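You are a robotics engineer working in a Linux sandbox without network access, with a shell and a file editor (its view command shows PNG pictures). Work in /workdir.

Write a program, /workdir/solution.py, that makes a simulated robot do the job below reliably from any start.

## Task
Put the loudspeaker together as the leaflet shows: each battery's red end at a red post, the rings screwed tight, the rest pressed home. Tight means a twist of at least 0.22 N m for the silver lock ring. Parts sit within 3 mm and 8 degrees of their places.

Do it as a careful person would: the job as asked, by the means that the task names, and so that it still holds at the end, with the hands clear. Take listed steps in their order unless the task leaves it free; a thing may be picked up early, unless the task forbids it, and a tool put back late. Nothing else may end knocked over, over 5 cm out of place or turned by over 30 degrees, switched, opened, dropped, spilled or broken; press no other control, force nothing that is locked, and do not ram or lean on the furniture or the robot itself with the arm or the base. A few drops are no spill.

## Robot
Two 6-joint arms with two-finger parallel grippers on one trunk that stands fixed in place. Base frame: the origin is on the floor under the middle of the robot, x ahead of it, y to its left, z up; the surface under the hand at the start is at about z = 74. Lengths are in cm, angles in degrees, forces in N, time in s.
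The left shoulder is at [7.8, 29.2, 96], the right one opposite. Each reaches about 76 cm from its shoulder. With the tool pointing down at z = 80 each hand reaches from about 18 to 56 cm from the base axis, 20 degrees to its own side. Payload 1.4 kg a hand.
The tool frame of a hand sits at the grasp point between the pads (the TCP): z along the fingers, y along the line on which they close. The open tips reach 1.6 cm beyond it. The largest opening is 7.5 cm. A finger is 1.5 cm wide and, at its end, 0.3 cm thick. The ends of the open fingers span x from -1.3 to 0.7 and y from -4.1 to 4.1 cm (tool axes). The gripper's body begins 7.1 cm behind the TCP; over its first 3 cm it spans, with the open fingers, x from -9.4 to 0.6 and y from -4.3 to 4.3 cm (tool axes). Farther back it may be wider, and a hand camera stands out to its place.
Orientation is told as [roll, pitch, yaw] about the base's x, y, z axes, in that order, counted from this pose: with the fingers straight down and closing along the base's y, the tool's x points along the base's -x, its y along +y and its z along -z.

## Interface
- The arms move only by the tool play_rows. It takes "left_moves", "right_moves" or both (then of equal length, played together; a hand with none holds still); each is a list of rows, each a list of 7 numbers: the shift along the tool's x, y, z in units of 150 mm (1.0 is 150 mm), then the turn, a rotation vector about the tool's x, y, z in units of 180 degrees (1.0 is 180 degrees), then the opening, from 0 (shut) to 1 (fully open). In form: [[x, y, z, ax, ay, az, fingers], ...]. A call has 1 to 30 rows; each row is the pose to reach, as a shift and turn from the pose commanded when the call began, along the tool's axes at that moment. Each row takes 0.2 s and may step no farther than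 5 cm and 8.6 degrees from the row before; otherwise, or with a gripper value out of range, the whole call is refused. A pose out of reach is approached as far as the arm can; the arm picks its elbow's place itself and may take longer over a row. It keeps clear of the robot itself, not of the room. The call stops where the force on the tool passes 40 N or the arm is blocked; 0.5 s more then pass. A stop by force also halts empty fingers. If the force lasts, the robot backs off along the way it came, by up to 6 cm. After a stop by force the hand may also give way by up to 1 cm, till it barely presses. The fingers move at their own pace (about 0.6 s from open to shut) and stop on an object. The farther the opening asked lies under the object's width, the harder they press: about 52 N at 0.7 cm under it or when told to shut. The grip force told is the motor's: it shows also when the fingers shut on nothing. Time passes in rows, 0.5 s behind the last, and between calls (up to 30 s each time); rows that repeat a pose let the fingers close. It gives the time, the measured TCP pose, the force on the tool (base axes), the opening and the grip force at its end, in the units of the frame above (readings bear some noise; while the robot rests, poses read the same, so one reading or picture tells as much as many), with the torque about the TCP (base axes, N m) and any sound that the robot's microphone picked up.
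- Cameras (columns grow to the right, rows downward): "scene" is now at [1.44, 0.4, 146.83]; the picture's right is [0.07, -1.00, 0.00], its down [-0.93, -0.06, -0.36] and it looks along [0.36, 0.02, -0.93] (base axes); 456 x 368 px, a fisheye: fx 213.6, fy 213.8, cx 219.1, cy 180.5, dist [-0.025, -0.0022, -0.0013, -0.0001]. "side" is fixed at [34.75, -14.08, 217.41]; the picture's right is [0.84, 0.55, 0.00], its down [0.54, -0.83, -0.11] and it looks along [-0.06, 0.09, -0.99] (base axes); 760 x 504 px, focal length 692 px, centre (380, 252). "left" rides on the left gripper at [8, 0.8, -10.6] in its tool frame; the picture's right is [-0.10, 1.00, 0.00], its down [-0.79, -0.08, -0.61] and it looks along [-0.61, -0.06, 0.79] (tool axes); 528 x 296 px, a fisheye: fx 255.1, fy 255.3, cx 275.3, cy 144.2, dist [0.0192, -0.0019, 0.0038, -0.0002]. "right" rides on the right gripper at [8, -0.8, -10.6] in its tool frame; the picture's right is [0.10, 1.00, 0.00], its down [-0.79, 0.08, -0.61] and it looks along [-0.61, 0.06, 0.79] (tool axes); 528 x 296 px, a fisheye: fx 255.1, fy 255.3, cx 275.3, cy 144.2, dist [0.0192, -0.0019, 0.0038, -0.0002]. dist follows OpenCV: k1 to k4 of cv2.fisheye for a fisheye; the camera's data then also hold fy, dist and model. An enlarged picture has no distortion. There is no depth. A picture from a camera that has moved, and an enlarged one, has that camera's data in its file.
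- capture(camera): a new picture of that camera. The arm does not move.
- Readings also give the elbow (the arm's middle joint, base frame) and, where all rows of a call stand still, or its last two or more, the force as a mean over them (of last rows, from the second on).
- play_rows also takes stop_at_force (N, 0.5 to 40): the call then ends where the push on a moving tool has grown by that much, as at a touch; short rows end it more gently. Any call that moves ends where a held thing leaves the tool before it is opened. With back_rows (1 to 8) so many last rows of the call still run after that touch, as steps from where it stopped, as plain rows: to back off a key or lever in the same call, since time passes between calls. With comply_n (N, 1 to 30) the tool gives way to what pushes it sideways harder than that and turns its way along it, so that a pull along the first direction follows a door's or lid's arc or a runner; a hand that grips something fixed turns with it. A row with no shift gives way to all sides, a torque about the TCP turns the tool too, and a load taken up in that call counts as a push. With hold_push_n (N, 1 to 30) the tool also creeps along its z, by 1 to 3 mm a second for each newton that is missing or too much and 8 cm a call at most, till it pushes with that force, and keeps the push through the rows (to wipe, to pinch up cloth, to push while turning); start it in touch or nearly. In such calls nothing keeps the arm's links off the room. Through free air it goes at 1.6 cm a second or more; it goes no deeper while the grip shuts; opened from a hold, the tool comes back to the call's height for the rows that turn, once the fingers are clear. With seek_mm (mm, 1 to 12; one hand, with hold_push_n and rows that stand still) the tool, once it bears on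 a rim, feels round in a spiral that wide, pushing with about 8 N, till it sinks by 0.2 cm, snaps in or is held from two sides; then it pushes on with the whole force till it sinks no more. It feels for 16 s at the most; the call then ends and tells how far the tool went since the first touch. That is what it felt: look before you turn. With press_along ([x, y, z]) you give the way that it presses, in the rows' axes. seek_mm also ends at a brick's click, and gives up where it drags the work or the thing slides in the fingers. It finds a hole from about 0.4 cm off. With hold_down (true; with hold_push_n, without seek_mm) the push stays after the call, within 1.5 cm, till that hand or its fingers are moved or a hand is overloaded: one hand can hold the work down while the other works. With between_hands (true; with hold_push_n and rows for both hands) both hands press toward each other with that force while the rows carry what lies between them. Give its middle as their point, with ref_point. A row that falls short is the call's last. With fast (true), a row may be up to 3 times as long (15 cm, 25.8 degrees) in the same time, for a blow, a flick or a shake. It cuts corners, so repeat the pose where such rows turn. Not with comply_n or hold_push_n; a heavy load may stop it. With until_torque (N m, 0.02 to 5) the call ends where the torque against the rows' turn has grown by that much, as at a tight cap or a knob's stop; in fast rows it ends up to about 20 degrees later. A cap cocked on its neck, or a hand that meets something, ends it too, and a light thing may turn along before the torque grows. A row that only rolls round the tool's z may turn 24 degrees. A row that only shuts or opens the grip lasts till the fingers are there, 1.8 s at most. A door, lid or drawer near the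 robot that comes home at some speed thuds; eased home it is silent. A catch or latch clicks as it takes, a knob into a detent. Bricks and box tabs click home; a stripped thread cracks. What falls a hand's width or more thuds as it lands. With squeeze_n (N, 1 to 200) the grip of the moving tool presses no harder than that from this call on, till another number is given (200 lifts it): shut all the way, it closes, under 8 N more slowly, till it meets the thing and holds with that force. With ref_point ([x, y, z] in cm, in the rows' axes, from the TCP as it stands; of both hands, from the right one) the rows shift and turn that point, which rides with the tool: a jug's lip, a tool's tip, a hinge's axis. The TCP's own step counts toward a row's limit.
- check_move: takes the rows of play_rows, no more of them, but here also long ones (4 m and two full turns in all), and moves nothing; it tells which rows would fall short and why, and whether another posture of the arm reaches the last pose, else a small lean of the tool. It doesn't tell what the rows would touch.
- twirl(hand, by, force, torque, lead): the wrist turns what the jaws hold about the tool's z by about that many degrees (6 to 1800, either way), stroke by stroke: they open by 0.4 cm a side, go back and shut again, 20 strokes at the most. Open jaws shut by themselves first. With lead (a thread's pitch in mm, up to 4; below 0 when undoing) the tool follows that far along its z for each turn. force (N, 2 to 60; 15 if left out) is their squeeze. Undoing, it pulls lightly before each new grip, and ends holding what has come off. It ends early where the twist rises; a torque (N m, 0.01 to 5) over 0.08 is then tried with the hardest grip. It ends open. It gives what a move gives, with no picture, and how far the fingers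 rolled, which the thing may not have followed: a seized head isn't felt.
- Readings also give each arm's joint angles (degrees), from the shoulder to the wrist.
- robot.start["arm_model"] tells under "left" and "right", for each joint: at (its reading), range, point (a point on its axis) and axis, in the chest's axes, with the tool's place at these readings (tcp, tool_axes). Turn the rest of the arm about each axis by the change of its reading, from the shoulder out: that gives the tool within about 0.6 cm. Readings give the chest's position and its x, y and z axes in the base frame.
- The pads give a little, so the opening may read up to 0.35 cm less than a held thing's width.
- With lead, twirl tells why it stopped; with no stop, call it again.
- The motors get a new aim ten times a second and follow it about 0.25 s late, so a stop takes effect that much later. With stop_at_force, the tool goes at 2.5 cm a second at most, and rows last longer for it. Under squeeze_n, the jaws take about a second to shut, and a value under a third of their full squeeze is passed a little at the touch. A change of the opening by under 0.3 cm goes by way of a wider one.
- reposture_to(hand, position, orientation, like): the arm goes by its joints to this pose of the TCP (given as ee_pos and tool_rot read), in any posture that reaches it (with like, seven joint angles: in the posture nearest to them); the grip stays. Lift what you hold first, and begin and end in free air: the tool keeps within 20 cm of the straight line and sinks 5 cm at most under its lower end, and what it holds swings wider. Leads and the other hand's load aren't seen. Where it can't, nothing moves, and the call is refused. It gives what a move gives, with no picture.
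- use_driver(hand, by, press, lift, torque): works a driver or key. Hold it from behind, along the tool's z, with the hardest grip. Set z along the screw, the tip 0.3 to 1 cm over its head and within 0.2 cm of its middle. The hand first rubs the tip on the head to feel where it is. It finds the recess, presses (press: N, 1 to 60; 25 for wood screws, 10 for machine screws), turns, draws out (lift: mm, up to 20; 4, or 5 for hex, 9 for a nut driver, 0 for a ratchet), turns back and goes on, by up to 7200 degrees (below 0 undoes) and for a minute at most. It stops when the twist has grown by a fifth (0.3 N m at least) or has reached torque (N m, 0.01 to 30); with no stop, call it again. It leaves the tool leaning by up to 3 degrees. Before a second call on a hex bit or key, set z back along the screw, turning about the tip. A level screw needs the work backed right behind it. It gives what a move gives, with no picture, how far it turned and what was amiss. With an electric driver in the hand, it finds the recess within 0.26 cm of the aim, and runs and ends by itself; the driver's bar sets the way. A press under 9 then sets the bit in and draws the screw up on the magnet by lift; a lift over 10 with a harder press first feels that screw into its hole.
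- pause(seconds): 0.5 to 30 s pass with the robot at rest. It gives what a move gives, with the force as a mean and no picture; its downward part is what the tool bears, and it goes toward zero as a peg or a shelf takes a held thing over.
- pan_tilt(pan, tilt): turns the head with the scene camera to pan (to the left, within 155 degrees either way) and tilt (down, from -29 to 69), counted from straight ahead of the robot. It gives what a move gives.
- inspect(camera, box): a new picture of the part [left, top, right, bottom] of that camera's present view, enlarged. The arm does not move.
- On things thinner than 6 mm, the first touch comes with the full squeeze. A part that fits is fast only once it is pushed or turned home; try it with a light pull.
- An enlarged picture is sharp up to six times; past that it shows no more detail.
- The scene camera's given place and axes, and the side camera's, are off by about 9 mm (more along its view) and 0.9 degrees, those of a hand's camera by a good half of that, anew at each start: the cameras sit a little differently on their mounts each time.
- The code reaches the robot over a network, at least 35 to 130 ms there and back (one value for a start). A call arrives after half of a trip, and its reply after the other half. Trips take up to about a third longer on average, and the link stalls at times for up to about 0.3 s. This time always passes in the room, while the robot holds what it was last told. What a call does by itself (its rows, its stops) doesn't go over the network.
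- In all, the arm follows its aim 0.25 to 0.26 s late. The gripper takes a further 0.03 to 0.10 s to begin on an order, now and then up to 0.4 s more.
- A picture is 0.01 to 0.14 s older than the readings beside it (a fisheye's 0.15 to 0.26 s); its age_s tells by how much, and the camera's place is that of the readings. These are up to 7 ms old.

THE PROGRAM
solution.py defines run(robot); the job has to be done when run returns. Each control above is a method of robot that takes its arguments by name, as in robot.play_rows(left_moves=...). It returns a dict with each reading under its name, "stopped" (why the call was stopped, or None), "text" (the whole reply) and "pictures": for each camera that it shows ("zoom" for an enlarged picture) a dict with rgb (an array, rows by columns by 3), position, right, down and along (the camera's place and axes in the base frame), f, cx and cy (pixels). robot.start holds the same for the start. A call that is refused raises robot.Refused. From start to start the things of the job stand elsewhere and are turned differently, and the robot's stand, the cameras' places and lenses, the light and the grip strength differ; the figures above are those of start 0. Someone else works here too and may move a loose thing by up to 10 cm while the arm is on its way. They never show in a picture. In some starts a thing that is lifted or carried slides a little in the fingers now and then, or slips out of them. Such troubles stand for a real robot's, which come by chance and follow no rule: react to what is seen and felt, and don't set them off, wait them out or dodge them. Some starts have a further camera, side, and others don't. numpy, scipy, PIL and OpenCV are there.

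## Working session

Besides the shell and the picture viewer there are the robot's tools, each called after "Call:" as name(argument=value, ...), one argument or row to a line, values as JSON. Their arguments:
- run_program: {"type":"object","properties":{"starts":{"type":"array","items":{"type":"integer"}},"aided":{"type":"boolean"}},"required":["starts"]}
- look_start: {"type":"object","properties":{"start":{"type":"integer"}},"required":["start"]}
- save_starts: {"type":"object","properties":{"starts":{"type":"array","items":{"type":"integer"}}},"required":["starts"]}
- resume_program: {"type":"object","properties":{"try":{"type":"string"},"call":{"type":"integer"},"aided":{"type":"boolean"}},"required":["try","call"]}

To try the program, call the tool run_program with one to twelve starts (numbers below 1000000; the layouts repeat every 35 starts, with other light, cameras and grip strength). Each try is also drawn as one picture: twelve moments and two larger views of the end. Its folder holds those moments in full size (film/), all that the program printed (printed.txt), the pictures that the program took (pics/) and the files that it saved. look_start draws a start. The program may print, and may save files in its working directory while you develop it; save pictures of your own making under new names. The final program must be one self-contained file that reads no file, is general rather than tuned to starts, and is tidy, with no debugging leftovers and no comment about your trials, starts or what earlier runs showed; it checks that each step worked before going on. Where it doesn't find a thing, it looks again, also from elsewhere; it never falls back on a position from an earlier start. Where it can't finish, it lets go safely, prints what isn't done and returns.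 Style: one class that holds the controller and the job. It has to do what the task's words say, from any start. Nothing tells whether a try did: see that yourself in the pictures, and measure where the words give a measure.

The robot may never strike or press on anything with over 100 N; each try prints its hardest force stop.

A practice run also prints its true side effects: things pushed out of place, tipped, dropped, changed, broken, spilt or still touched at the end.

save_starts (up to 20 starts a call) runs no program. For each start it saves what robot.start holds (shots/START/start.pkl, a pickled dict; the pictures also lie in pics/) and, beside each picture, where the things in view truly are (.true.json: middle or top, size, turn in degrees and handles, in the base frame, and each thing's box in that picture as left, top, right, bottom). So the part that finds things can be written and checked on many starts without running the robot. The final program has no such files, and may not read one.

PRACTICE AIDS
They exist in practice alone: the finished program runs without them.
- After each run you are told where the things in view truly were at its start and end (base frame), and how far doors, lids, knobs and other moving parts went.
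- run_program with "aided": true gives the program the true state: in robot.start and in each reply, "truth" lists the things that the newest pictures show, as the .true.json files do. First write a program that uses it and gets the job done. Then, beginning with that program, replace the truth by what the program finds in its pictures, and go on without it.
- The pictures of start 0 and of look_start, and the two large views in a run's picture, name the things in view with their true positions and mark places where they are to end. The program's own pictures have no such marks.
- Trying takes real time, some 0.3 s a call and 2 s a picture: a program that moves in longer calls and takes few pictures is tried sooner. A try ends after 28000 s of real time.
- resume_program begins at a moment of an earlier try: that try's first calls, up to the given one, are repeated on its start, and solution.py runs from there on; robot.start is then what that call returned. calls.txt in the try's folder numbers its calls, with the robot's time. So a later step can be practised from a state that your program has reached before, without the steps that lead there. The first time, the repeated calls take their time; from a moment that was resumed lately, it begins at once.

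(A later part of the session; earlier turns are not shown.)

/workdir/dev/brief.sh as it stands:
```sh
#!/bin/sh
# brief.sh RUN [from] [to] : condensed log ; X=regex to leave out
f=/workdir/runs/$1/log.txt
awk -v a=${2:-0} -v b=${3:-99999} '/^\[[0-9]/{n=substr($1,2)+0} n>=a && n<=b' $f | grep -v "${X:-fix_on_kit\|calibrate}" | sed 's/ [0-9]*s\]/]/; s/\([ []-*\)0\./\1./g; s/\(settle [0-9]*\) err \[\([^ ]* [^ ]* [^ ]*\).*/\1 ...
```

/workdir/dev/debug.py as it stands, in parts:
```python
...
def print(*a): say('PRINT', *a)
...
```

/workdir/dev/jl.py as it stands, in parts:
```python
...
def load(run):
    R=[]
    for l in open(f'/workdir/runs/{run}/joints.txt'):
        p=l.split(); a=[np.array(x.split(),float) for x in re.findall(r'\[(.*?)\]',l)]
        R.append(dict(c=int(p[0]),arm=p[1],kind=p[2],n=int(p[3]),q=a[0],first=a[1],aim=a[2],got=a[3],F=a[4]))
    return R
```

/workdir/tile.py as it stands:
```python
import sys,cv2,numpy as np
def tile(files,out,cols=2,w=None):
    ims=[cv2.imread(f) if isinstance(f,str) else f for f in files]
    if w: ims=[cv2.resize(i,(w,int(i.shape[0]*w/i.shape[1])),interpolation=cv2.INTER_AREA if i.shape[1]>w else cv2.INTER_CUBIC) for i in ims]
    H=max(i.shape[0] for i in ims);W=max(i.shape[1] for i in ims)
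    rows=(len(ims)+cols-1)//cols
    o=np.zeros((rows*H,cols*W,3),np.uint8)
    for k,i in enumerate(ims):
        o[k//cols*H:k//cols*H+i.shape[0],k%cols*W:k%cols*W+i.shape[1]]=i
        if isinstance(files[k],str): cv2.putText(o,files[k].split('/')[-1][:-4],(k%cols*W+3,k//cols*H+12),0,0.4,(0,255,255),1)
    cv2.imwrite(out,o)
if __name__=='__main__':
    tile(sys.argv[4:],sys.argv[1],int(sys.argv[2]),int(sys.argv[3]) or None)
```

View /workdir/v.png

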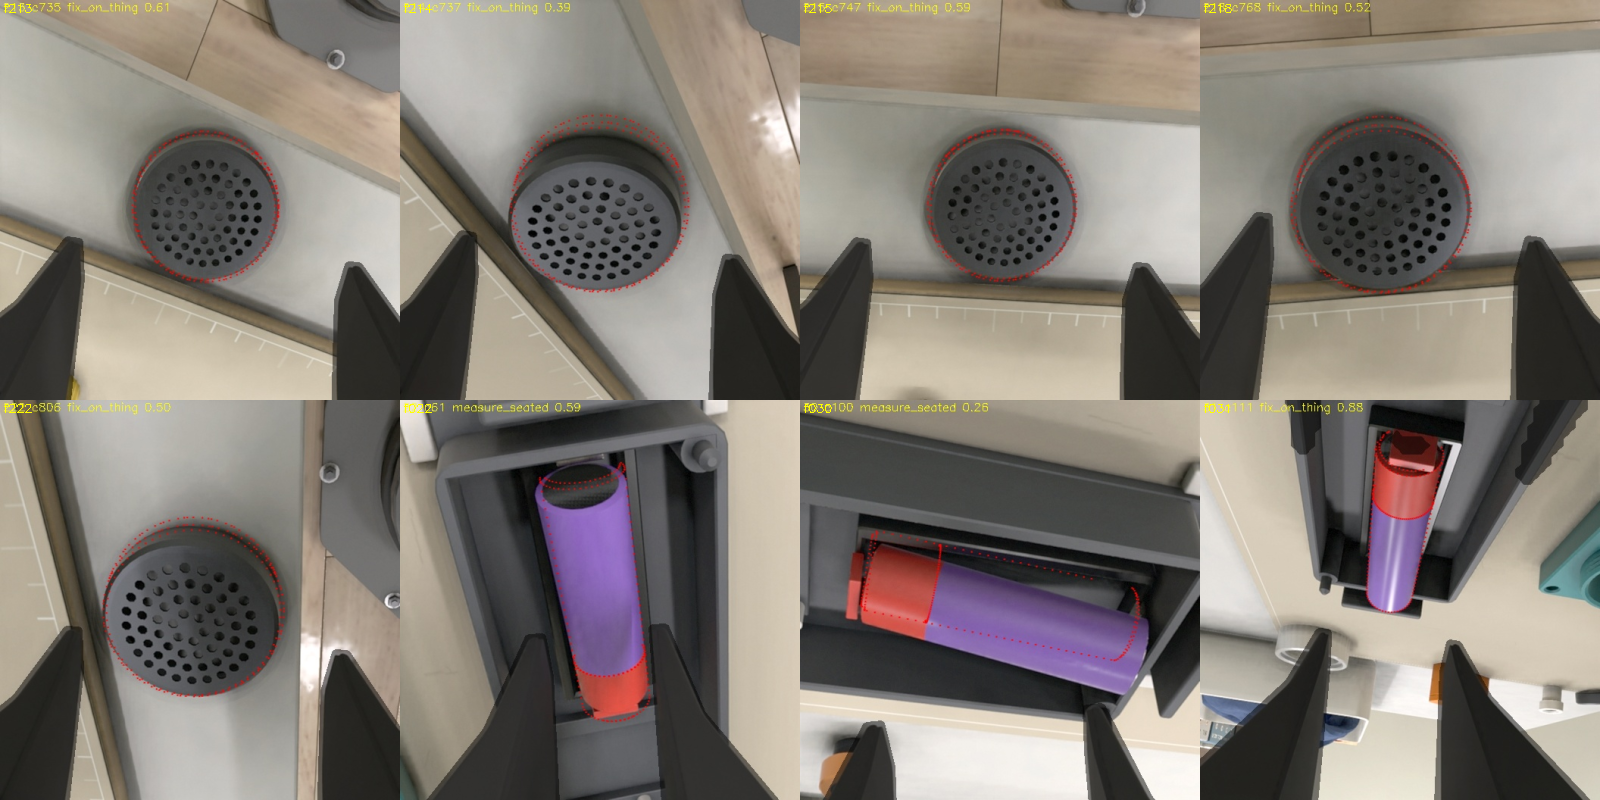

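```bash
cd /workdir; b(){ dev/brief.sh 019_start$1 $2 $3 | grep -v "${4:-settle\|bear\|observe\|turn_ring\|fix_in_hand\|press_plan\|screw_plan\|renew}" | cut -c1-150; echo; }; b 19 29 60 "bear\|observe\|press_plan\|renew"; b 19 160 200 "bear\|observe\|press_plan\|renew"; b 19 868 900; b 7 29 45; b 7 596 640 "bear\|observe\|press_plan\|renew"; b 2 785 812;  b 17 630 665; grep -h "blocked" runs/019_*/log.txt | wc -l
```

```text
[29] ===== STEP 0 battery real 412 cpu 75
[29] choose left cost 11.1 w 1.8 final from [-17.9 -8.5 .9] tilt 90 pick lean 0 roll -0 yaw -90 place lean 0 roll 10 yaw -90 cpu 3
[31] fix_on_thing #10 sup .85 m .83/15 battery change [-.12 .18 -.01 12.4 -1.17 -.31] tilt 89 T [-.05 .12 -.03] tilt 0 yaw -90.0
[33] fix_on_thing #11 sup .82 m .81/2 battery change [-.11 -.02 .14 .4 -.45 .03] tilt 88 T [-.05 .13 -.01] tilt 0 yaw -90.0
[34] settle 1 .16 -.13 .18
[37] settle 2 .04 -.05 .02
[39] pick X
[39] PRINT Setback: the grip on the battery missed.
[47] search_bench missing [] WRONG tweeter [8.7 26.2 -.] d .3 tilt 59/70
[47] survey battery [array([-19.5, 18.7, 1.]), array([-17.9, -8.5, .9])] cpu 5
[47] choose left cost 9.1 w 1.8 final from [-19.5 18.7 1.] tilt 91 pick lean 11 roll -0 yaw -50 place lean 12 roll 10 yaw -90 cpu 2
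[49] fix_on_thing #12 sup .87 m .86/12 battery change [.01 -.32 .17 7.28 -2.5 -.22] tilt 89 T [.19 .18 .09] tilt 0 yaw -51.0
[51] fix_on_thing #13 sup .84 m .84/2 battery change [-.02 .01 .03 1.42 -.13 -.2] tilt 89 T [.19 .18 .08] tilt 0 yaw -51.0
[52] settle 1 -. -.03 .12
[53] settle 0 . .04 .05
[56] fix_in_hand #14 sup .78 m .77/1 battery w 1.75 change [.13 -. -.04 -.02 -.2 .14]
[56] pick left cost 9.8 w 1.8 final from [-19.7 18.5 .8] tilt 89 pick lean 7 roll 1 yaw -51 place lean 6 roll 10 yaw -90

[167] search_bench missing [] WRONG tweeter [8.7 26.2 -.] d .3 tilt 59/69
[167] survey battery [array([-5.3, -7.7, .9])] cpu 8
[167] choose left cost 20.6 w 6.2 STOPOVER ROUGH from [-5.3 -7.7 .9] tilt 89 pick lean 20 roll -10 yaw -13 place False cpu 46
[170] fix_on_thing #52 sup .57 m .56/29 battery change [.29 -.17 -.19 .58 .76 2.54] tilt 90 T [-.02 .15 -.12] tilt 137 yaw -90.0
[172] fix_on_thing #53 sup .60 m .59/8 battery change [.03 .14 .06 .03 -.46 .05] tilt 90 T [-.03 .13 -.11] tilt 137 yaw -90.0
[173] settle 1 -.12 -.04 -.17
[176] settle 2 .05 .08 .01
[178] pick X
[178] PRINT Setback: the grip on the battery missed.
[185] search_bench missing [] WRONG tweeter [8.7 26.2 -.] d .3 tilt 59/69
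[185] survey battery [array([-4.5, -11.8, 1.])] cpu 2
[185] choose right cost 14.4 w 1.8 final from [-4.5 -11.8 1.] tilt 92 pick lean 31 roll -10 yaw 95 place lean 29 roll -10 yaw 90 cpu 1
[188] fix_on_thing #54 sup .93 m .92/2 battery change [-.23 .03 .32 .93 .47 -.9] tilt 91 T [.01 -.3 .08] tilt 137 yaw -85.0
[191] fix_on_thing #55 sup .74 m .72/8 battery change [-.28 .02 -.16 .12 -.85 .33] tilt 91 T [. -.26 .06] tilt 137 yaw -85.0
[192] settle 1 .08 -.06 .07
[193] settle 0 . -.06 .04
[196] fix_in_hand #56 sup .78 m .76/5 battery w 1.7 change [.34 -.02 -.29 -.39 -.47 -.38]
[196] pick right cost 20.6 w 1.8 final from [-4.5 -11.5 .8] tilt 91 pick lean -7 roll 1 yaw -84 place lean -6 roll 10 yaw -90

[870]  !! heard: snap
[871]  !! heard: pop
[876] measure_seated #259 sup .92 m .92/4 bumper [. -.02 .43] snapped False T [. -.02 .] tilt 0 yaw -90.0
[895]  !! stopped in row 3 (left hand): the force on the tool passed its limit at 40 N (the readings are from after the stop); the commanded pose is n
[899] measure_seated #262 sup .21 m .20/4 X
[899] PRINT Setback: the bumper is not in its place.

[29] ===== STEP 0 battery real 509 cpu 91
[29] choose right cost 18.0 w 1.8 STOPOVER ROUGH from [-17.8 -8.5 .9] tilt 89 pick lean -0 roll 16 yaw 90 place False cpu 52
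[31] fix_on_thing #10 sup .87 m .80/17 battery change [.1 .28 .07 26.61 -1.55 -1.19] tilt 91 T [.22 .07 -.05] tilt 0 yaw -90.0
[33] fix_on_thing #11 sup .81 m .80/2 battery change [-.05 -.12 .22 .28 -.18 .26] tilt 91 T [.22 .06 -.02] tilt 0 yaw -90.0
[40] pick right cost 18.8 w 1.8 STOPOVER ROUGH from [-18. -8.6 .9] tilt 91 pick lean 13 roll 17 yaw 86 place False

[596] settle 1 .02 .07 -.03
[599] fix_in_hand #171 sup .65 m .64/11 grille w 4.54 change [-.09 .05 .12 -.9 -3.41 .19]
[599] pick right cost 14.2 w 4.7 final from [-22.7 -20.7 .6] tilt 13 pick lean -11 roll -7 yaw 6 place lean -0 roll 0 yaw -0
[607] settle 6 .08 .07 .16
[609] fix_in_hand #174 sup .68 m .64/11 grille w 4.54 change [.17 -.04 .08 -.56 -18.86 2.74]
[610]  !! right hand out of reach, approached as far as the arm can: row 6 (row 6: joint 4 at its end (1 is at the shoulder); short by .2 cm and 3.0 d
[610] settle X
[610] PRINT Setback: the arm was stopped.
[612]  !! right hand out of reach, approached as far as the arm can: row 2 (row 2: joint 4 at its end (1 is at the shoulder); short by 1.1 cm and 3.0 
[612] PRINT While clearing the right hand: the arm was stopped.
[614]  !! right hand out of reach, approached as far as the arm can: row 1 (row 1: joint 4 at its end (1 is at the shoulder); short by .9 cm and .0 de
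[614] PRINT While clearing the right hand: the arm was stopped.
[616]  !! right hand out of reach, approached as far as the arm can: row 3 (row 3: joint 4 at its end (1 is at the shoulder); short by .5 cm and 2.0 d
[616] PRINT While clearing the right hand: the arm was stopped.
[620] search_bench missing ['bumper'] WRONG tube [-22.5 28.4 -.1] d 23.8 tilt 77/0 | WRONG bumper [-19.7 -27.9 2.] d .9 tilt 25/0 | WRONG grille [5.7 
[620] survey grille [array([5.7, -8.3, 1.1])] cpu 31
[620] choose right cost 9.3 w 4.7 final from [5.7 -8.3 1.1] tilt 18 pick lean -10 roll 6 yaw -31 place lean 6 roll 0 yaw -60 cpu 0
[623] fix_on_thing #177 sup .58 m .55/18 X
[623] pick X
[623] PRINT Setback: the grille is not where it was.
[627] settle 1 -.04 .01 -.03
[640] fix_on_thing #178 sup .05 m .04/6 X
[640] put_down X
[640] PRINT While clearing the right hand: the grille is not where it was.

[801] measure_seated #246 sup .32 m .30/4 X
[801] PRINT Setback: the bumper is not in its place.
[810] search_bench missing [] 
[810] survey bumper [array([-3.7, -16. , 1.6]), array([-.2, 12.5, 1.9])] cpu 29
[810] choose left cost 7.8 w 5.8 final from [-.2 12.5 1.9] tilt 4 pick lean 40 roll -0 yaw -89 place lean 36 roll 0 yaw -89 cpu 1
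[812] fix_on_thing #247 sup .87 m .87/27 bumper change [-.06 -.18 .01 .06 -.06 .61] tilt 4 T [.07 .03 .03] tilt 3 yaw 90.0

[650] measure_seated #204 sup .29 m .29/4 X
[650] PRINT Setback: the tube is not in its place.
[659] search_bench missing [] 
[659] survey tube [array([1.5, . , 3.2])] cpu 40
[662] measure_seated #206 sup .67 m .66/10 tube [.06 .15 1.26] snapped False T [. .1 .12] tilt 0 yaw 104.0

8
```

```bash
cd /workdir; python3 tile.py v.png 4 400 runs/019_start19/f011.jpg runs/019_start19/f053.jpg runs/019_start19/f262.jpg runs/019_start7/f171.jpg runs/019_start7/f174.jpg runs/019_start2/f246.jpg runs/019_start17/f204.jpg runs/019_start7/f178.jpg; dev/brief.sh 019_start19 876 899; dev/brief.sh 019_start2 780 801;  grep -h -B1 "blocked" runs/019_*/log.txt | cut -c1-100; for s in 3:665 3:679 3:702 3:664; do grep "^${s#*:} " runs/019_start${s%:*}/joints.txt | sed 's/  */ /g' | cut -c1-220; done; cat src/10_geometry.py | sed -n '/^def visible_edges/,$p'
```

```text
[876] measure_seated #259 sup .92 m .92/4 bumper [. -.02 .43] snapped False T [. -.02 .] tilt 0 yaw -90.0
[876] press_plan left 1.3 lean 20 roll -8 yaw -23
[876] press_plan right 9.5 lean 55 roll 13 yaw 0
[886] settle 6 -2.29 .6 .69
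[888] bear 0N h .86 off [-2.49 .66] F [-4. 5. 10.]
[889] bear 2N h .80 off [-2.55 .68] F [4. 3. 14.]
[890] bear 4N h .73 off [-2.63 .7] F [2. 4. 17.]
[891] bear 7N h .62 off [-2.76 .71] F [2. 3. 19.]
[892] bear 7N h .51 off [-2.84 .74] F [-2. 4. 18.]
[893] bear 7N h .43 off [-2.94 .76] F [-1. 4. 19.]
[894] bear 10N h .35 off [-3.01 .79] F [-5. 4. 20.]
[895]  !! stopped in row 3 (left hand): the force on the tool passed its limit at 40 N (the readings are from after the stop); the commanded pose is n
[895] bear X
[899] measure_seated #262 sup .21 m .20/4 X
[899] PRINT Setback: the bumper is not in its place.
[780] observe #241 sup .93 m .93/1 OFF [-.36 .89 .49 1.51 .99 .76] T [-.3 .98 .6] tilt 1 yaw 90.0
[784] measure_seated #243 sup .58 m .54/10 bumper [.07 .23 6.7] snapped False T [-.3 1.08 .] tilt 3 yaw 90.0
[784] press_plan left 1.3 lean 20 roll -8 yaw -23
[784] press_plan right 9.3 lean 55 roll 13 yaw 0
[785] renew_command left after 40 moved [-.03 .24 -.4 .24 -.01 .01]
[789] settle 1 .05 .03 .11
[791] bear 0N h -.40 off [-.09 .06] F [4. -1. 2.]
[792] bear 0N h -.46 off [-.1 -.02] F [-10. 2. .]
[793] bear 2N h -.48 off [-.09 .14] F [2. -1. 6.]
[794] bear 4N h -.52 off [-.13 .03] F [2. . 8.]
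[795] bear 7N h -.54 off [-.1 .17] F [5. -1. 13.]
[796] bear 10N h -.53 off [-.18 .05] F [5. -. 15.]
[797] bear 14N h -.56 off [-.19 .24] F [4. -. 18.]
[801] measure_seated #246 sup .32 m .30/4 X
[801] PRINT Setback: the bumper is not in its place.
[685 1260s]  !! heard: snap
[685 1260s]  !! stopped in row 3 (left hand): the arm was blocked (hand on something outside); the c
--
[149 311s]  !! heard: snap
[149 311s]  !! stopped in row 3 (left hand): the arm was blocked (hand on something outside); the co
--
[664 1382s] bear 7N h 0.52 off [0.08 0.01] F [-6. -4. 10.]
[665 1384s]  !! stopped in row 3 (right hand): the arm was blocked (hand on something outside); the 
--
[678 1402s] bear 4N h 0.51 off [-0.03 0.1] F [-5. -2. 8.]
[679 1404s]  !! stopped in row 3 (right hand): the arm was blocked (hand on something outside); the 
--
[702 1454s]  !! heard: snap
[702 1454s]  !! stopped in row 3 (left hand): the arm was blocked (hand on something outside); the c
--
[759 1657s] bear 4N h 0.49 off [-0.06 0.02] F [-1. 0. 7.]
[760 1659s]  !! stopped in row 3 (left hand): the arm was blocked; the commanded pose is now the mea
--
[776 1692s]  !! heard: snap
[776 1692s]  !! stopped in row 3 (left hand): the arm was blocked (hand on something outside); the c
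--
[664 1305s] bear 10N h 0.23 off [0.67 -0.14] F [-1. 1. 11.]
[665 1307s]  !! stopped in row 3 (left hand): the arm was blocked (hand on something outside); the c
665 r bear 3 from [ 30.38 63.38 -30.93 -81.32 0.3 3.5 ] first [ 0.13 5. 2.26 7.61 -0.21 -0.56] aim [ 0.09 5.12 2.31 7.43 -0.08 -0.56] got [-0.07 0.17 -0.49 -0.48 0.01 -0.1 ] F [2. 1. 0.]
679 r bear 3 from [ 30.3 63.07 -30.49 -81.48 0.1 3.5 ] first [-0.29 4.54 1.97 6.16 0.23 -0.26] aim [-0.28 5.28 2.42 7.53 0.22 -0.35] got [ 0.06 0.1 -0.12 -0.72 -0.11 -0.1 ] F [0. 2. 0.]
702 l bear 3 from [-31.82 64.41 -31.8 -74.6 32.69 25.8 ] first [-0.41 4.27 2.29 5.25 -2.16 -0.31] aim [-0.41 4.98 2.7 6.45 -2.65 -0.31] got [ 0.05 0.54 -0.19 -0.77 0.33 0.09] F [ 5. -3. -0.]
664 r bear 3 from [ 30.35 63.03 -30.78 -81.19 0.39 3.5 ] first [ 0.18 4.49 1.61 6.29 -0.29 -0.53] aim [ 0.21 5.22 2.06 7.67 -0.43 -0.56] got [ 0.03 0.35 -0.15 -0.13 -0.09 -0. ] F [-6. -4. 10.]
def visible_edges(bodies, eye, screens=(), backdrop=GROUND):
    """Edge samples of (shape, pose) bodies seen from `eye`, with the change of colour across each."""
    seen = []
    for shape, pose in bodies:
        sight = apply(inverse(pose), eye) - shape.points
        one, other = (np.sum(sight * face, 1) > 0 for face in shape.faces)
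        index = np.flatnonzero((one != other) | (shape.crease & one))
        all_bodies = [(shape, pose)] + [body for body in [*bodies[::-1], *screens] if body[1] is not pose]
        for screen, place in all_bodies:
            local = apply(inverse(place) @ pose, shape.clear[index])
            index = index[cast(screen, local, unit(apply(inverse(place), eye) - local)) == AIR]
        points, tangents = apply(pose, shape.points[index]), shape.tangents[index] @ pose[:3, :3].T
        across = 0.08 * unit(np.cross(tangents, points - eye))
        after, before = (contrast_scale(PALETTE[colours_behind(all_bodies, points + side * across, eye, backdrop)])
                         for side in (1, -1))
        change = np.nan_to_num(after - before)
        change = unit(change) * (np.linalg.norm(change, axis=1, keepdims=True) > 0.5)
        seen.append((points, tangents, shape.weights[index], change.astype(np.float32)))
    return tuple(map(np.concatenate, zip(*seen)))
```

View /workdir/v.png

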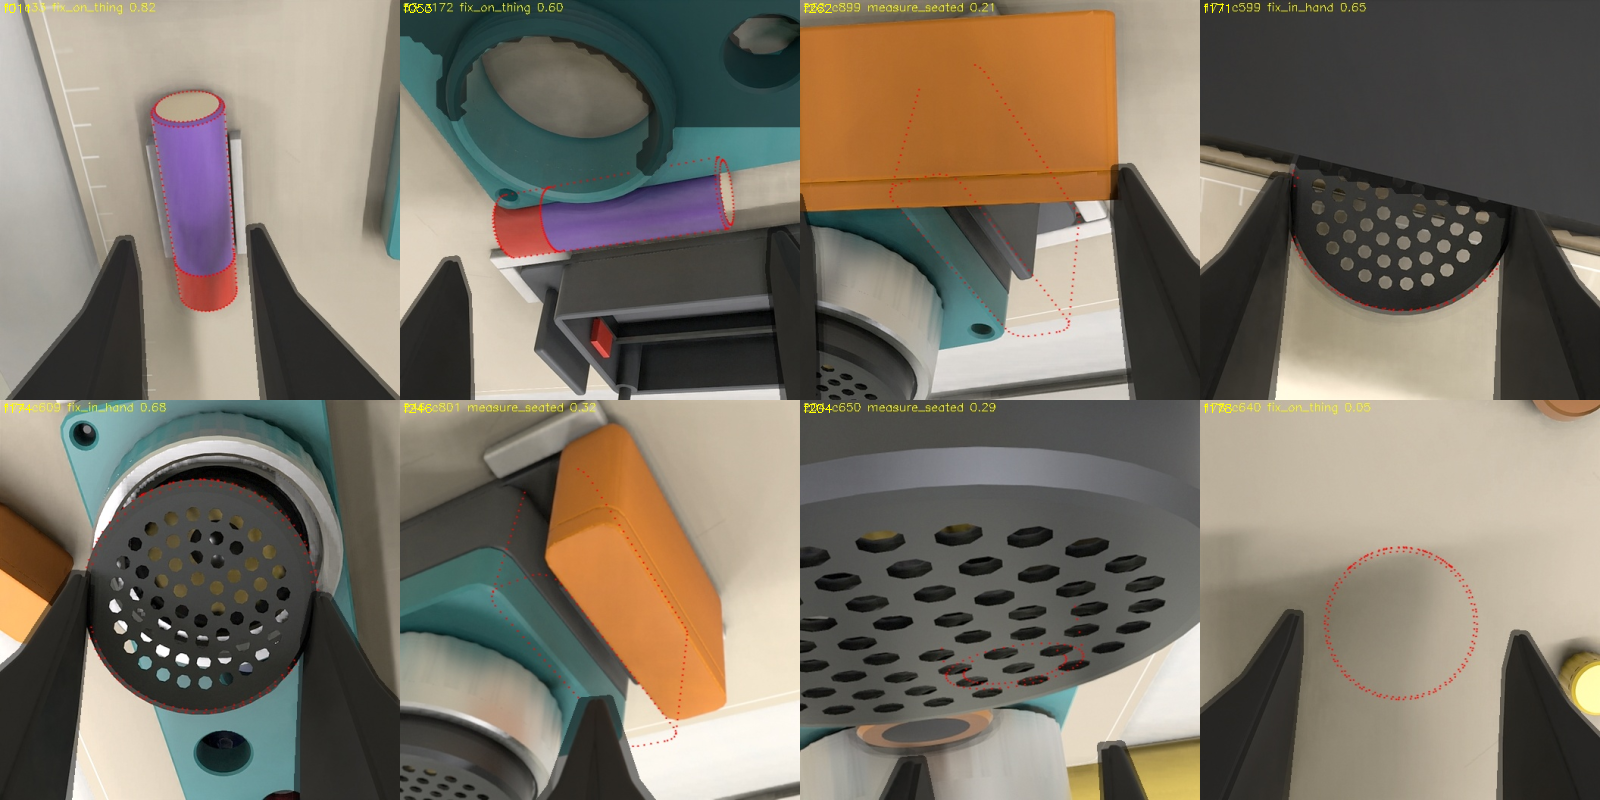

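```bash
cd /workdir; for d in runs/019_*; do echo "## $d"; grep -h -B4 "tighten" $d/log.txt | grep "turn_ring\|tighten" | sed 's/ [0-9]*s\]/]/' | awk '/turn_ring/{m=$0; sub(/.*M /,"",m); sub(/\].*/,"",m); n=split(m,a," "); printf "%s/%s(z%s) ", $5, a[n], $(NF-4)} /tighten/{print $3,$5}' | tr '\n' ';'; echo; grep -h "measure_seated.* \(grille\|bumper\|knob\|tube\|tweeter\|baffle\|battery\)\|STEP" $d/log.txt | awk '/STEP/{if(l~/False/)print "   unsnapped:",l; l=""} /measure/{l=$0}' | cut -c1-140; done; grep -c crack runs/019_*/log.txt | tr '\n' ' '; python3 - <<'E'
import pickle
s=pickle.load(open('shots/0/start.pkl','rb'))
for j in s['arm_model']['left']['joints'] if 'joints' in s['arm_model']['left'] else [s['arm_model']['left']]: print(j)
E
```

```text
## runs/019_start10
0.34/0.4(z-0.05]) 0.53/0.58(z-0.05]) True 0.43;0.20/0.23(z-0.05]) 0.49/0.61(z-0.05]) True 0.42;
   unsnapped: [732 1405s] measure_seated #212 sup 0.70 m 0.69/10 grille [0.12 -0.15 1.16] snapped False T [0.1 0. 0.07] tilt 0 yaw 3.0
## runs/019_start12
0.26/0.27(z-0.05]) 0.41/0.46(z-0.05]) 0.45/0.48(z-0.05]) True 0.42;0.28/0.35(z-0.05]) 0.40/0.45(z-0.05]) 0.44/0.48(z-0.05]) True 0.42;
## runs/019_start14
0.32/0.52(z0.05]) 0.40/0.66(z0.05]) 0.59/0.68(z0.05]) True 0.46;0.25/0.26(z-0.05]) 0.53/0.55(z-0.05]) True 0.44;
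## runs/019_start15
0.22/0.2(z-0.05]) 0.53/0.62(z-0.05]) True 0.42;0.30/0.33(z-0.05]) 0.48/0.51(z-0.05]) True 0.42;
## runs/019_start17
0.27/0.29(z-0.05]) 0.53/0.6(z-0.05]) True 0.42;0.39/0.38(z-0.05]) 0.53/0.56(z-0.05]) True 0.46;
## runs/019_start18
0.30/0.38(z-0.05]) 0.31/0.48(z-0.05]) 0.43/0.59(z0.05]) 0.48/0.69(z-0.05]) True 0.45;0.39/0.42(z-0.05]) 0.60/0.66(z-0.05]) True 0.44;
## runs/019_start19
0.42/0.41(z-0.05]) 0.60/0.69(z0.05]) True 0.44;0.31/0.41(z-0.05]) 0.45/0.65(z-0.05]) 0.64/0.71(z-0.05]) True 0.47;
## runs/019_start2
0.28/0.29(z-0.05]) 0.47/0.51(z0.05]) True 0.42;0.30/0.48(z-0.05]) 0.45/0.6(z-0.05]) 0.57/0.67(z-0.05]) True 0.49;
   unsnapped: [556 1164s] measure_seated #169 sup 0.67 m 0.67/10 grille [0.03 0.05 0.51] snapped False T [-0. 0. 0.17] tilt 0 yaw -62.0
## runs/019_start3
0.39/0.4(z0.05]) 0.57/0.7(z-0.05]) True 0.43;0.44/0.59(z-0.05]) 0.54/0.68(z-0.05]) 0.57/0.76(z-0.05]) True 0.54;
## runs/019_start4
0.28/0.36(z-0.05]) 0.42/0.63(z-0.05]) 0.57/0.65(z-0.05]) True 0.45;0.28/0.37(z-0.05]) 0.50/0.63(z0.05]) True 0.50;
## runs/019_start6
0.27/0.32(z-0.05]) 0.46/0.53(z-0.05]) True 0.42;0.28/0.32(z-0.05]) 0.44/0.47(z-0.05]) True 0.42;
## runs/019_start7
0.23/0.23(z-0.05]) 0.48/0.56(z-0.05]) True 0.44;0.28/0.31(z-0.05]) 0.53/0.58(z-0.05]) True 0.42;
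   unsnapped: [588 1130s] measure_seated #168 sup 0.78 m 0.76/4 grille [0.13 0.07 0.39] snapped False T [0. 0.1 0.17] tilt 0 yaw -167.0
runs/019_start10/log.txt:0 runs/019_start12/log.txt:0 runs/019_start14/log.txt:0 runs/019_start15/log.txt:0 runs/019_start17/log.txt:0 runs/019_start18/log.txt:0 runs/019_start19/log.txt:0 runs/019_start2/log.txt:0 runs/019_start3/log.txt:0 runs/019_start4/log.txt:0 runs/019_start6/log.txt:0 runs/019_start7/log.txt:0 {'at': [23.14, 2.49, 0.0, 92.12, 85.18, 90.64, 22.57], 'range': [[-148.0, 173.0], [-88.0, 118.0], [0.0, 0.0], [2.0, 175.0], [-88.0, 88.0], [2.0, 178.0], [-118.0, 118.0]], 'point': [[6.0, 30.0, -4.09], [7.84, 29.21, 0.0], [7.84, 29.21, 0.0], [8.89, 28.76, 26.37], [31.79, 18.97, 30.38], [35.45, 17.41, 23.0], [31.85, 19.0, 19.45]], 'axis': [[0.0, 0.0, -1.0], [0.393, 0.9195, 0.0], [0.0, 0.0, 0.0], [0.393, 0.9195, 0.0], [0.393, 0.9195, 0.0], [0.9195, -0.393, 0.0036], [-0.0077, -0.0088, 0.9999]], 'slides': [False, False, False, False, False, False, False], 'tcp': [27.55, 19.16, 6.32], 'tool_axes': [[-0.9999, 0.01, -0.0076], [0.01, 0.9999, 0.0089], [0.0077, 0.0088, -0.9999]]}
```

```bash
cd /workdir; dev/brief.sh 019_start2 530 556 | grep -v press_plan; dev/brief.sh 019_start7 560 588; grep -h -A22 "measure_seated.*grille.*False" runs/019_start{3,4,6,12,15,17,18,19}/log.txt | grep "bear\|snap$\|STEP\|measure" | sed 's/ [0-9]*s\]/]/' | cut -c1-100 | awk '/measure/{if($0~/False/)printf "\n%s ", $0; next} /STEP/{next} {printf "%s %s|", $3, $5}' | cut -c1-230
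```

```text
[530] bear 0N h .30 off [.02 -.1] F [-4. . 2.]
[531] bear 2N h .23 off [-.01 -.11] F [-. -. 5.]
[532] bear 4N h .21 off [-.03 -.12] F [-2. . 8.]
[534] observe #164 sup .74 m .74/1 OFF [.01 -.23 .34 -.12 -.32 -.18] T [-. -.2 .37] tilt 0 yaw -67.0
[538] measure_seated #166 sup .66 m .61/10 grille [.25 .14 3.3] snapped False T [-. -.1 .27] tilt 3 yaw -67.0
[544] settle 3 -.12 .06 -.13
[546] bear 0N h .40 off [-.06 -.07] F [10. -2. 5.]
[547] bear 2N h .29 off [-.09 -.03] F [2. . 7.]
[548] bear 2N h .27 off [-.08 -.02] F [2. . 7.]
[549] bear 4N h .26 off [-.11 .02] F [2. -. 10.]
[550] bear 7N h .27 off [-.13 .04] F [3. -1. 12.]
[551] bear 10N h .21 off [-.19 .02] F [-5. 2. 15.]
[552] bear 14N h .17 off [-.22 .09] F [3. -. 20.]
[556] measure_seated #169 sup .67 m .67/10 grille [.03 .05 .51] snapped False T [-. . .17] tilt 0 yaw -62.0
[556] ===== STEP 9 grille real 2787 cpu 401
[556] choose right cost 13.4 w 4.7 final from [-15.2 -32.5 -.6] tilt 1 pick lean 30 roll 1 yaw 71 place lean 30 roll 0 yaw 31 cpu 0
[560] bear 0N h .55 off [.01 .12] F [4. 2. 2.]
[561] bear 2N h .47 off [-.13 .19] F [-. -1. 5.]
[562] bear 1N SWAY h .40 off [-.04 -.15] F [-2. -1. 2.]
[563] bear 4N h .26 off [-.15 -.14] F [5. -. 9.]
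[564] bear 4N h .24 off [-.15 -.11] F [4. -. 9.]
[566] observe #163 sup .90 m .89/1 OFF [.07 -.22 .34 .72 .63 -.55] T [.1 -.1 .27] tilt 13 yaw -165.0
[570] measure_seated #165 sup .64 m .60/10 grille [.21 .46 1.44] snapped False T [.1 -.2 .17] tilt 9 yaw -165.0
[570] press_plan left 2.2 lean 10 roll 0 yaw -120
[570] press_plan right .3 lean 20 roll 0 yaw 50
[576] settle 3 -.03 -.05 .12
[578] bear 0N h .43 off [.03 -.08] F [7. 7. 3.]
[579] bear 2N h .31 off [-.04 -.09] F [4. 5. 9.]
[580] bear 2N h .30 off [-.02 -.11] F [-2. -1. 6.]
[581] bear 4N h .33 off [-.06 -.11] F [2. 2. 10.]
[582] bear 7N h .34 off [-.08 -.14] F [. . 12.]
[583] bear 10N h .34 off [-.13 -.14] F [-6. -5. 14.]
[584] bear 14N h .37 off [-.18 -.17] F [-5. -5. 17.]
[588] measure_seated #168 sup .78 m .76/4 grille [.13 .07 .39] snapped False T [. .1 .17] tilt 0 yaw -167.0
[588] ===== STEP 9 grille real 2878 cpu 338
[588] choose right cost 12.9 w 4.7 final from [-22.6 -20.3 1.1] tilt 15 pick lean -12 roll -8 yaw 6 place lean -0 roll 0 yaw -0 cpu 0

[584] measure_seated #159 sup 0.62 m 0.62/10 grille [0.02 0.01 0.19] snapped False T [0. -0. 0.17] t heard: |
[542] measure_seated #150 sup 0.62 m 0.62/10 grille [0.05 -0.02 0.43] snapped False T [0. 0. 0.17] t heard: |heard: |0N 0.07|
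[572] measure_seated #149 sup 0.80 m 0.77/4 grille [0.02 0.42 3.17] snapped False T [0. 0. 0.17] til heard: |0N 0.07|0N 0.15|
[619] measure_seated #163 sup 0.75 m 0.74/4 grille [0.08 0.16 1.64] snapped False T [-0. 0.1 0.17] t heard: |0N 0.66|0N 0.51|
[482] measure_seated #152 sup 0.81 m 0.78/4 grille [0.09 0.34 4.98] snapped False T [0.1 0.1 0.17] t heard: |0N 0.28|
[547] measure_seated #167 sup 0.67 m 0.64/10 grille [0.17 0.02 0.45] snapped False T [0.1 -0. -0.03] heard: |0N 0.31|2N 0.26|
[580] measure_seated #181 sup 0.69 m 0.68/10 grille [0.12 0.09 0.46] snapped False T [-0. -0. 0.17]  heard: |0N 0.36|
[593] measure_seated #169 sup 0.69 m 0.68/10 grille [0.11 0.07 0.59] snapped False T [0. 0. 0.17] ti heard: |0N 0.34|
[635] measure_seated #183 sup 0.68 m 0.67/10 grille [0.07 0.16 0.41] snapped False T [0. 0. 0.17] ti heard: |0N 1.30|0N 1.17|0N 1.19|2N 0.06|2N -0.00|
```

```bash
cd /workdir; python3 tile.py v.png 3 528 runs/019_start2/f166.jpg runs/019_start2/f169.jpg runs/019_start7/f165.jpg runs/019_start7/f168.jpg runs/019_start3/f159.jpg runs/019_start3/f162.jpg; for s in 2 7 3 17; do grep -h "grille\|heard" runs/019_start$s/log.txt | grep "observe\|measure\|heard" | awk '{n=substr($1,2)+0} n>470 && n<680' | cut -c1-140; echo; done; cat dev/cfg.py; ls dev
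```

```text
[538 1131s] measure_seated #166 sup 0.66 m 0.61/10 grille [0.25 0.14 3.3] snapped False T [-0. -0.1 0.27] tilt 3 yaw -67.0
[556 1164s] measure_seated #169 sup 0.67 m 0.67/10 grille [0.03 0.05 0.51] snapped False T [-0. 0. 0.17] tilt 0 yaw -62.0
[581 1216s]  !! heard: snap
[586 1221s] measure_seated #180 sup 0.70 m 0.68/4 grille [0.17 0.03 0.5] snapped True T [0. 0. 0.07] tilt 0 yaw 24.0
[621 1298s]  !! heard: snap
[666 1395s]  !! heard: snap

[570 1103s] measure_seated #165 sup 0.64 m 0.60/10 grille [0.21 0.46 1.44] snapped False T [0.1 -0.2 0.17] tilt 9 yaw -165.0
[588 1130s] measure_seated #168 sup 0.78 m 0.76/4 grille [0.13 0.07 0.39] snapped False T [0. 0.1 0.17] tilt 0 yaw -167.0
[652 1286s] measure_seated #180 sup 0.75 m 0.73/4 grille [0.12 0.09 3.2] snapped False T [-0.2 0.2 0.27] tilt 3 yaw -157.0
[661 1304s]  !! heard: snap
[665 1307s] measure_seated #183 sup 0.72 m 0.70/4 grille [0.18 -0.13 0.65] snapped True T [0. 0.1 0.07] tilt 0 yaw -160.0

[584 1229s] measure_seated #159 sup 0.62 m 0.62/10 grille [0.02 0.01 0.19] snapped False T [0. -0. 0.17] tilt 0 yaw -5.0
[588 1245s]  !! heard: snap
[594 1251s] measure_seated #162 sup 0.61 m 0.61/10 grille [0.07 -0.09 0.42] snapped True T [0.1 -0. 0.07] tilt 0 yaw -5.0
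[616 1304s]  !! heard: snap
[621 1308s] measure_seated #173 sup 0.68 m 0.67/10 grille [0.13 -0. 0.29] snapped True T [-0. 0. 0.07] tilt 0 yaw -81.0

[482 955s] measure_seated #152 sup 0.81 m 0.78/4 grille [0.09 0.34 4.98] snapped False T [0.1 0.1 0.17] tilt 0 yaw 49.0
[491 972s]  !! heard: snap
[495 975s] measure_seated #155 sup 0.74 m 0.73/4 grille [0.12 -0.09 0.07] snapped True T [0.1 0.1 0.07] tilt 0 yaw 49.0
[521 1023s]  !! heard: snap
[526 1027s] measure_seated #166 sup 0.72 m 0.72/4 grille [0.08 -0.11 0.68] snapped True T [0. 0.1 0.07] tilt 0 yaw -1.0
[554 1075s]  !! heard: snap
[585 1130s]  !! heard: snap
[667 1362s]  !! heard: snap

CFG.update(limit=5700)
after.py
armfit.py
ba2.py
ba3.py
base.py
bias.py
bias2.py
body.py
brief.sh
cfg.py
crops.py
debug.py
e1.py
e2.py
e3.py
e4.py
e5.py
e6.py
e7.py
e8.py
e9.py
elbow.py
fingerba.py
flip.py
inhand.py
jl.py
kitba.py
kitset.py
lagfit.py
lagfit2.py
models.py
names.py
off.py
old
partba.py
phase.py
plot.py
ringw.py
s1.py
s1.sh
showlog.py
sub.py
sum.sh
t.py
t2.py
t3.py
t4.py
t5.py
t6.py
t7.py
t8.py
tol.py
vis.py
```

View /workdir/v.png

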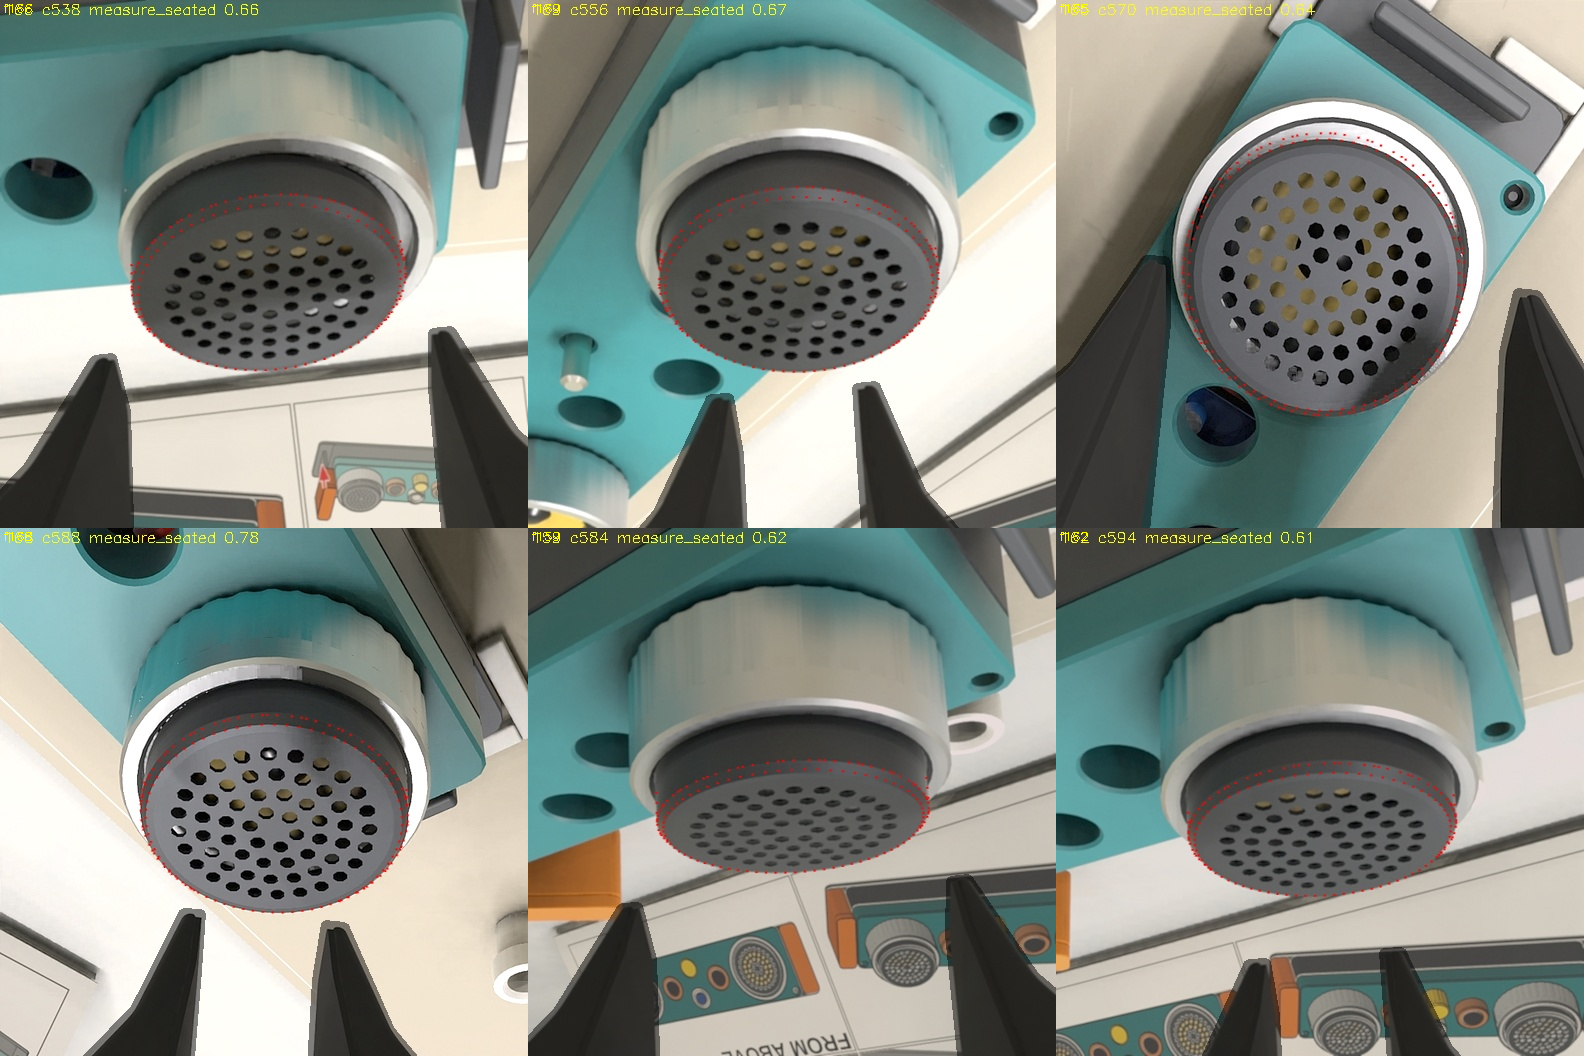

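```bash
cd /workdir; ls; wc -l src/*; cat mk.sh; ls dev; mkdir -p dev/old; cp -r src dev/old/src_019; cat dev/cfg.py
```

```text
__pycache__
dev
dumptruth.py
kin0.py
mk.sh
pics
runs
shots
solution.py
src
start0
tile.py
v.png
v2.png
   266 src/10_geometry.py
   210 src/20_vision.py
    88 src/25_gripper.py
   141 src/28_arm.py
   136 src/30_parts.py
   231 src/35_planning.py
   251 src/40_survey.py
   417 src/50_controller.py
   165 src/55_survey.py
   439 src/60_handling.py
   163 src/70_job.py
  2507 total
#!/bin/sh
# mk.sh [dev files...] : builds solution.py from src plus dev files
cd /workdir && cat src/*.py "$@" > solution.py && python3 -m py_compile solution.py
after.py
armfit.py
ba2.py
ba3.py
base.py
bias.py
bias2.py
body.py
brief.sh
cfg.py
crops.py
debug.py
e1.py
e2.py
e3.py
e4.py
e5.py
e6.py
e7.py
e8.py
e9.py
elbow.py
fingerba.py
flip.py
inhand.py
jl.py
kitba.py
kitset.py
lagfit.py
lagfit2.py
models.py
names.py
off.py
old
partba.py
phase.py
plot.py
ringw.py
s1.py
s1.sh
showlog.py
sub.py
sum.sh
t.py
t2.py
t3.py
t4.py
t5.py
t6.py
t7.py
t8.py
tol.py
vis.py
CFG.update(limit=5700)
```

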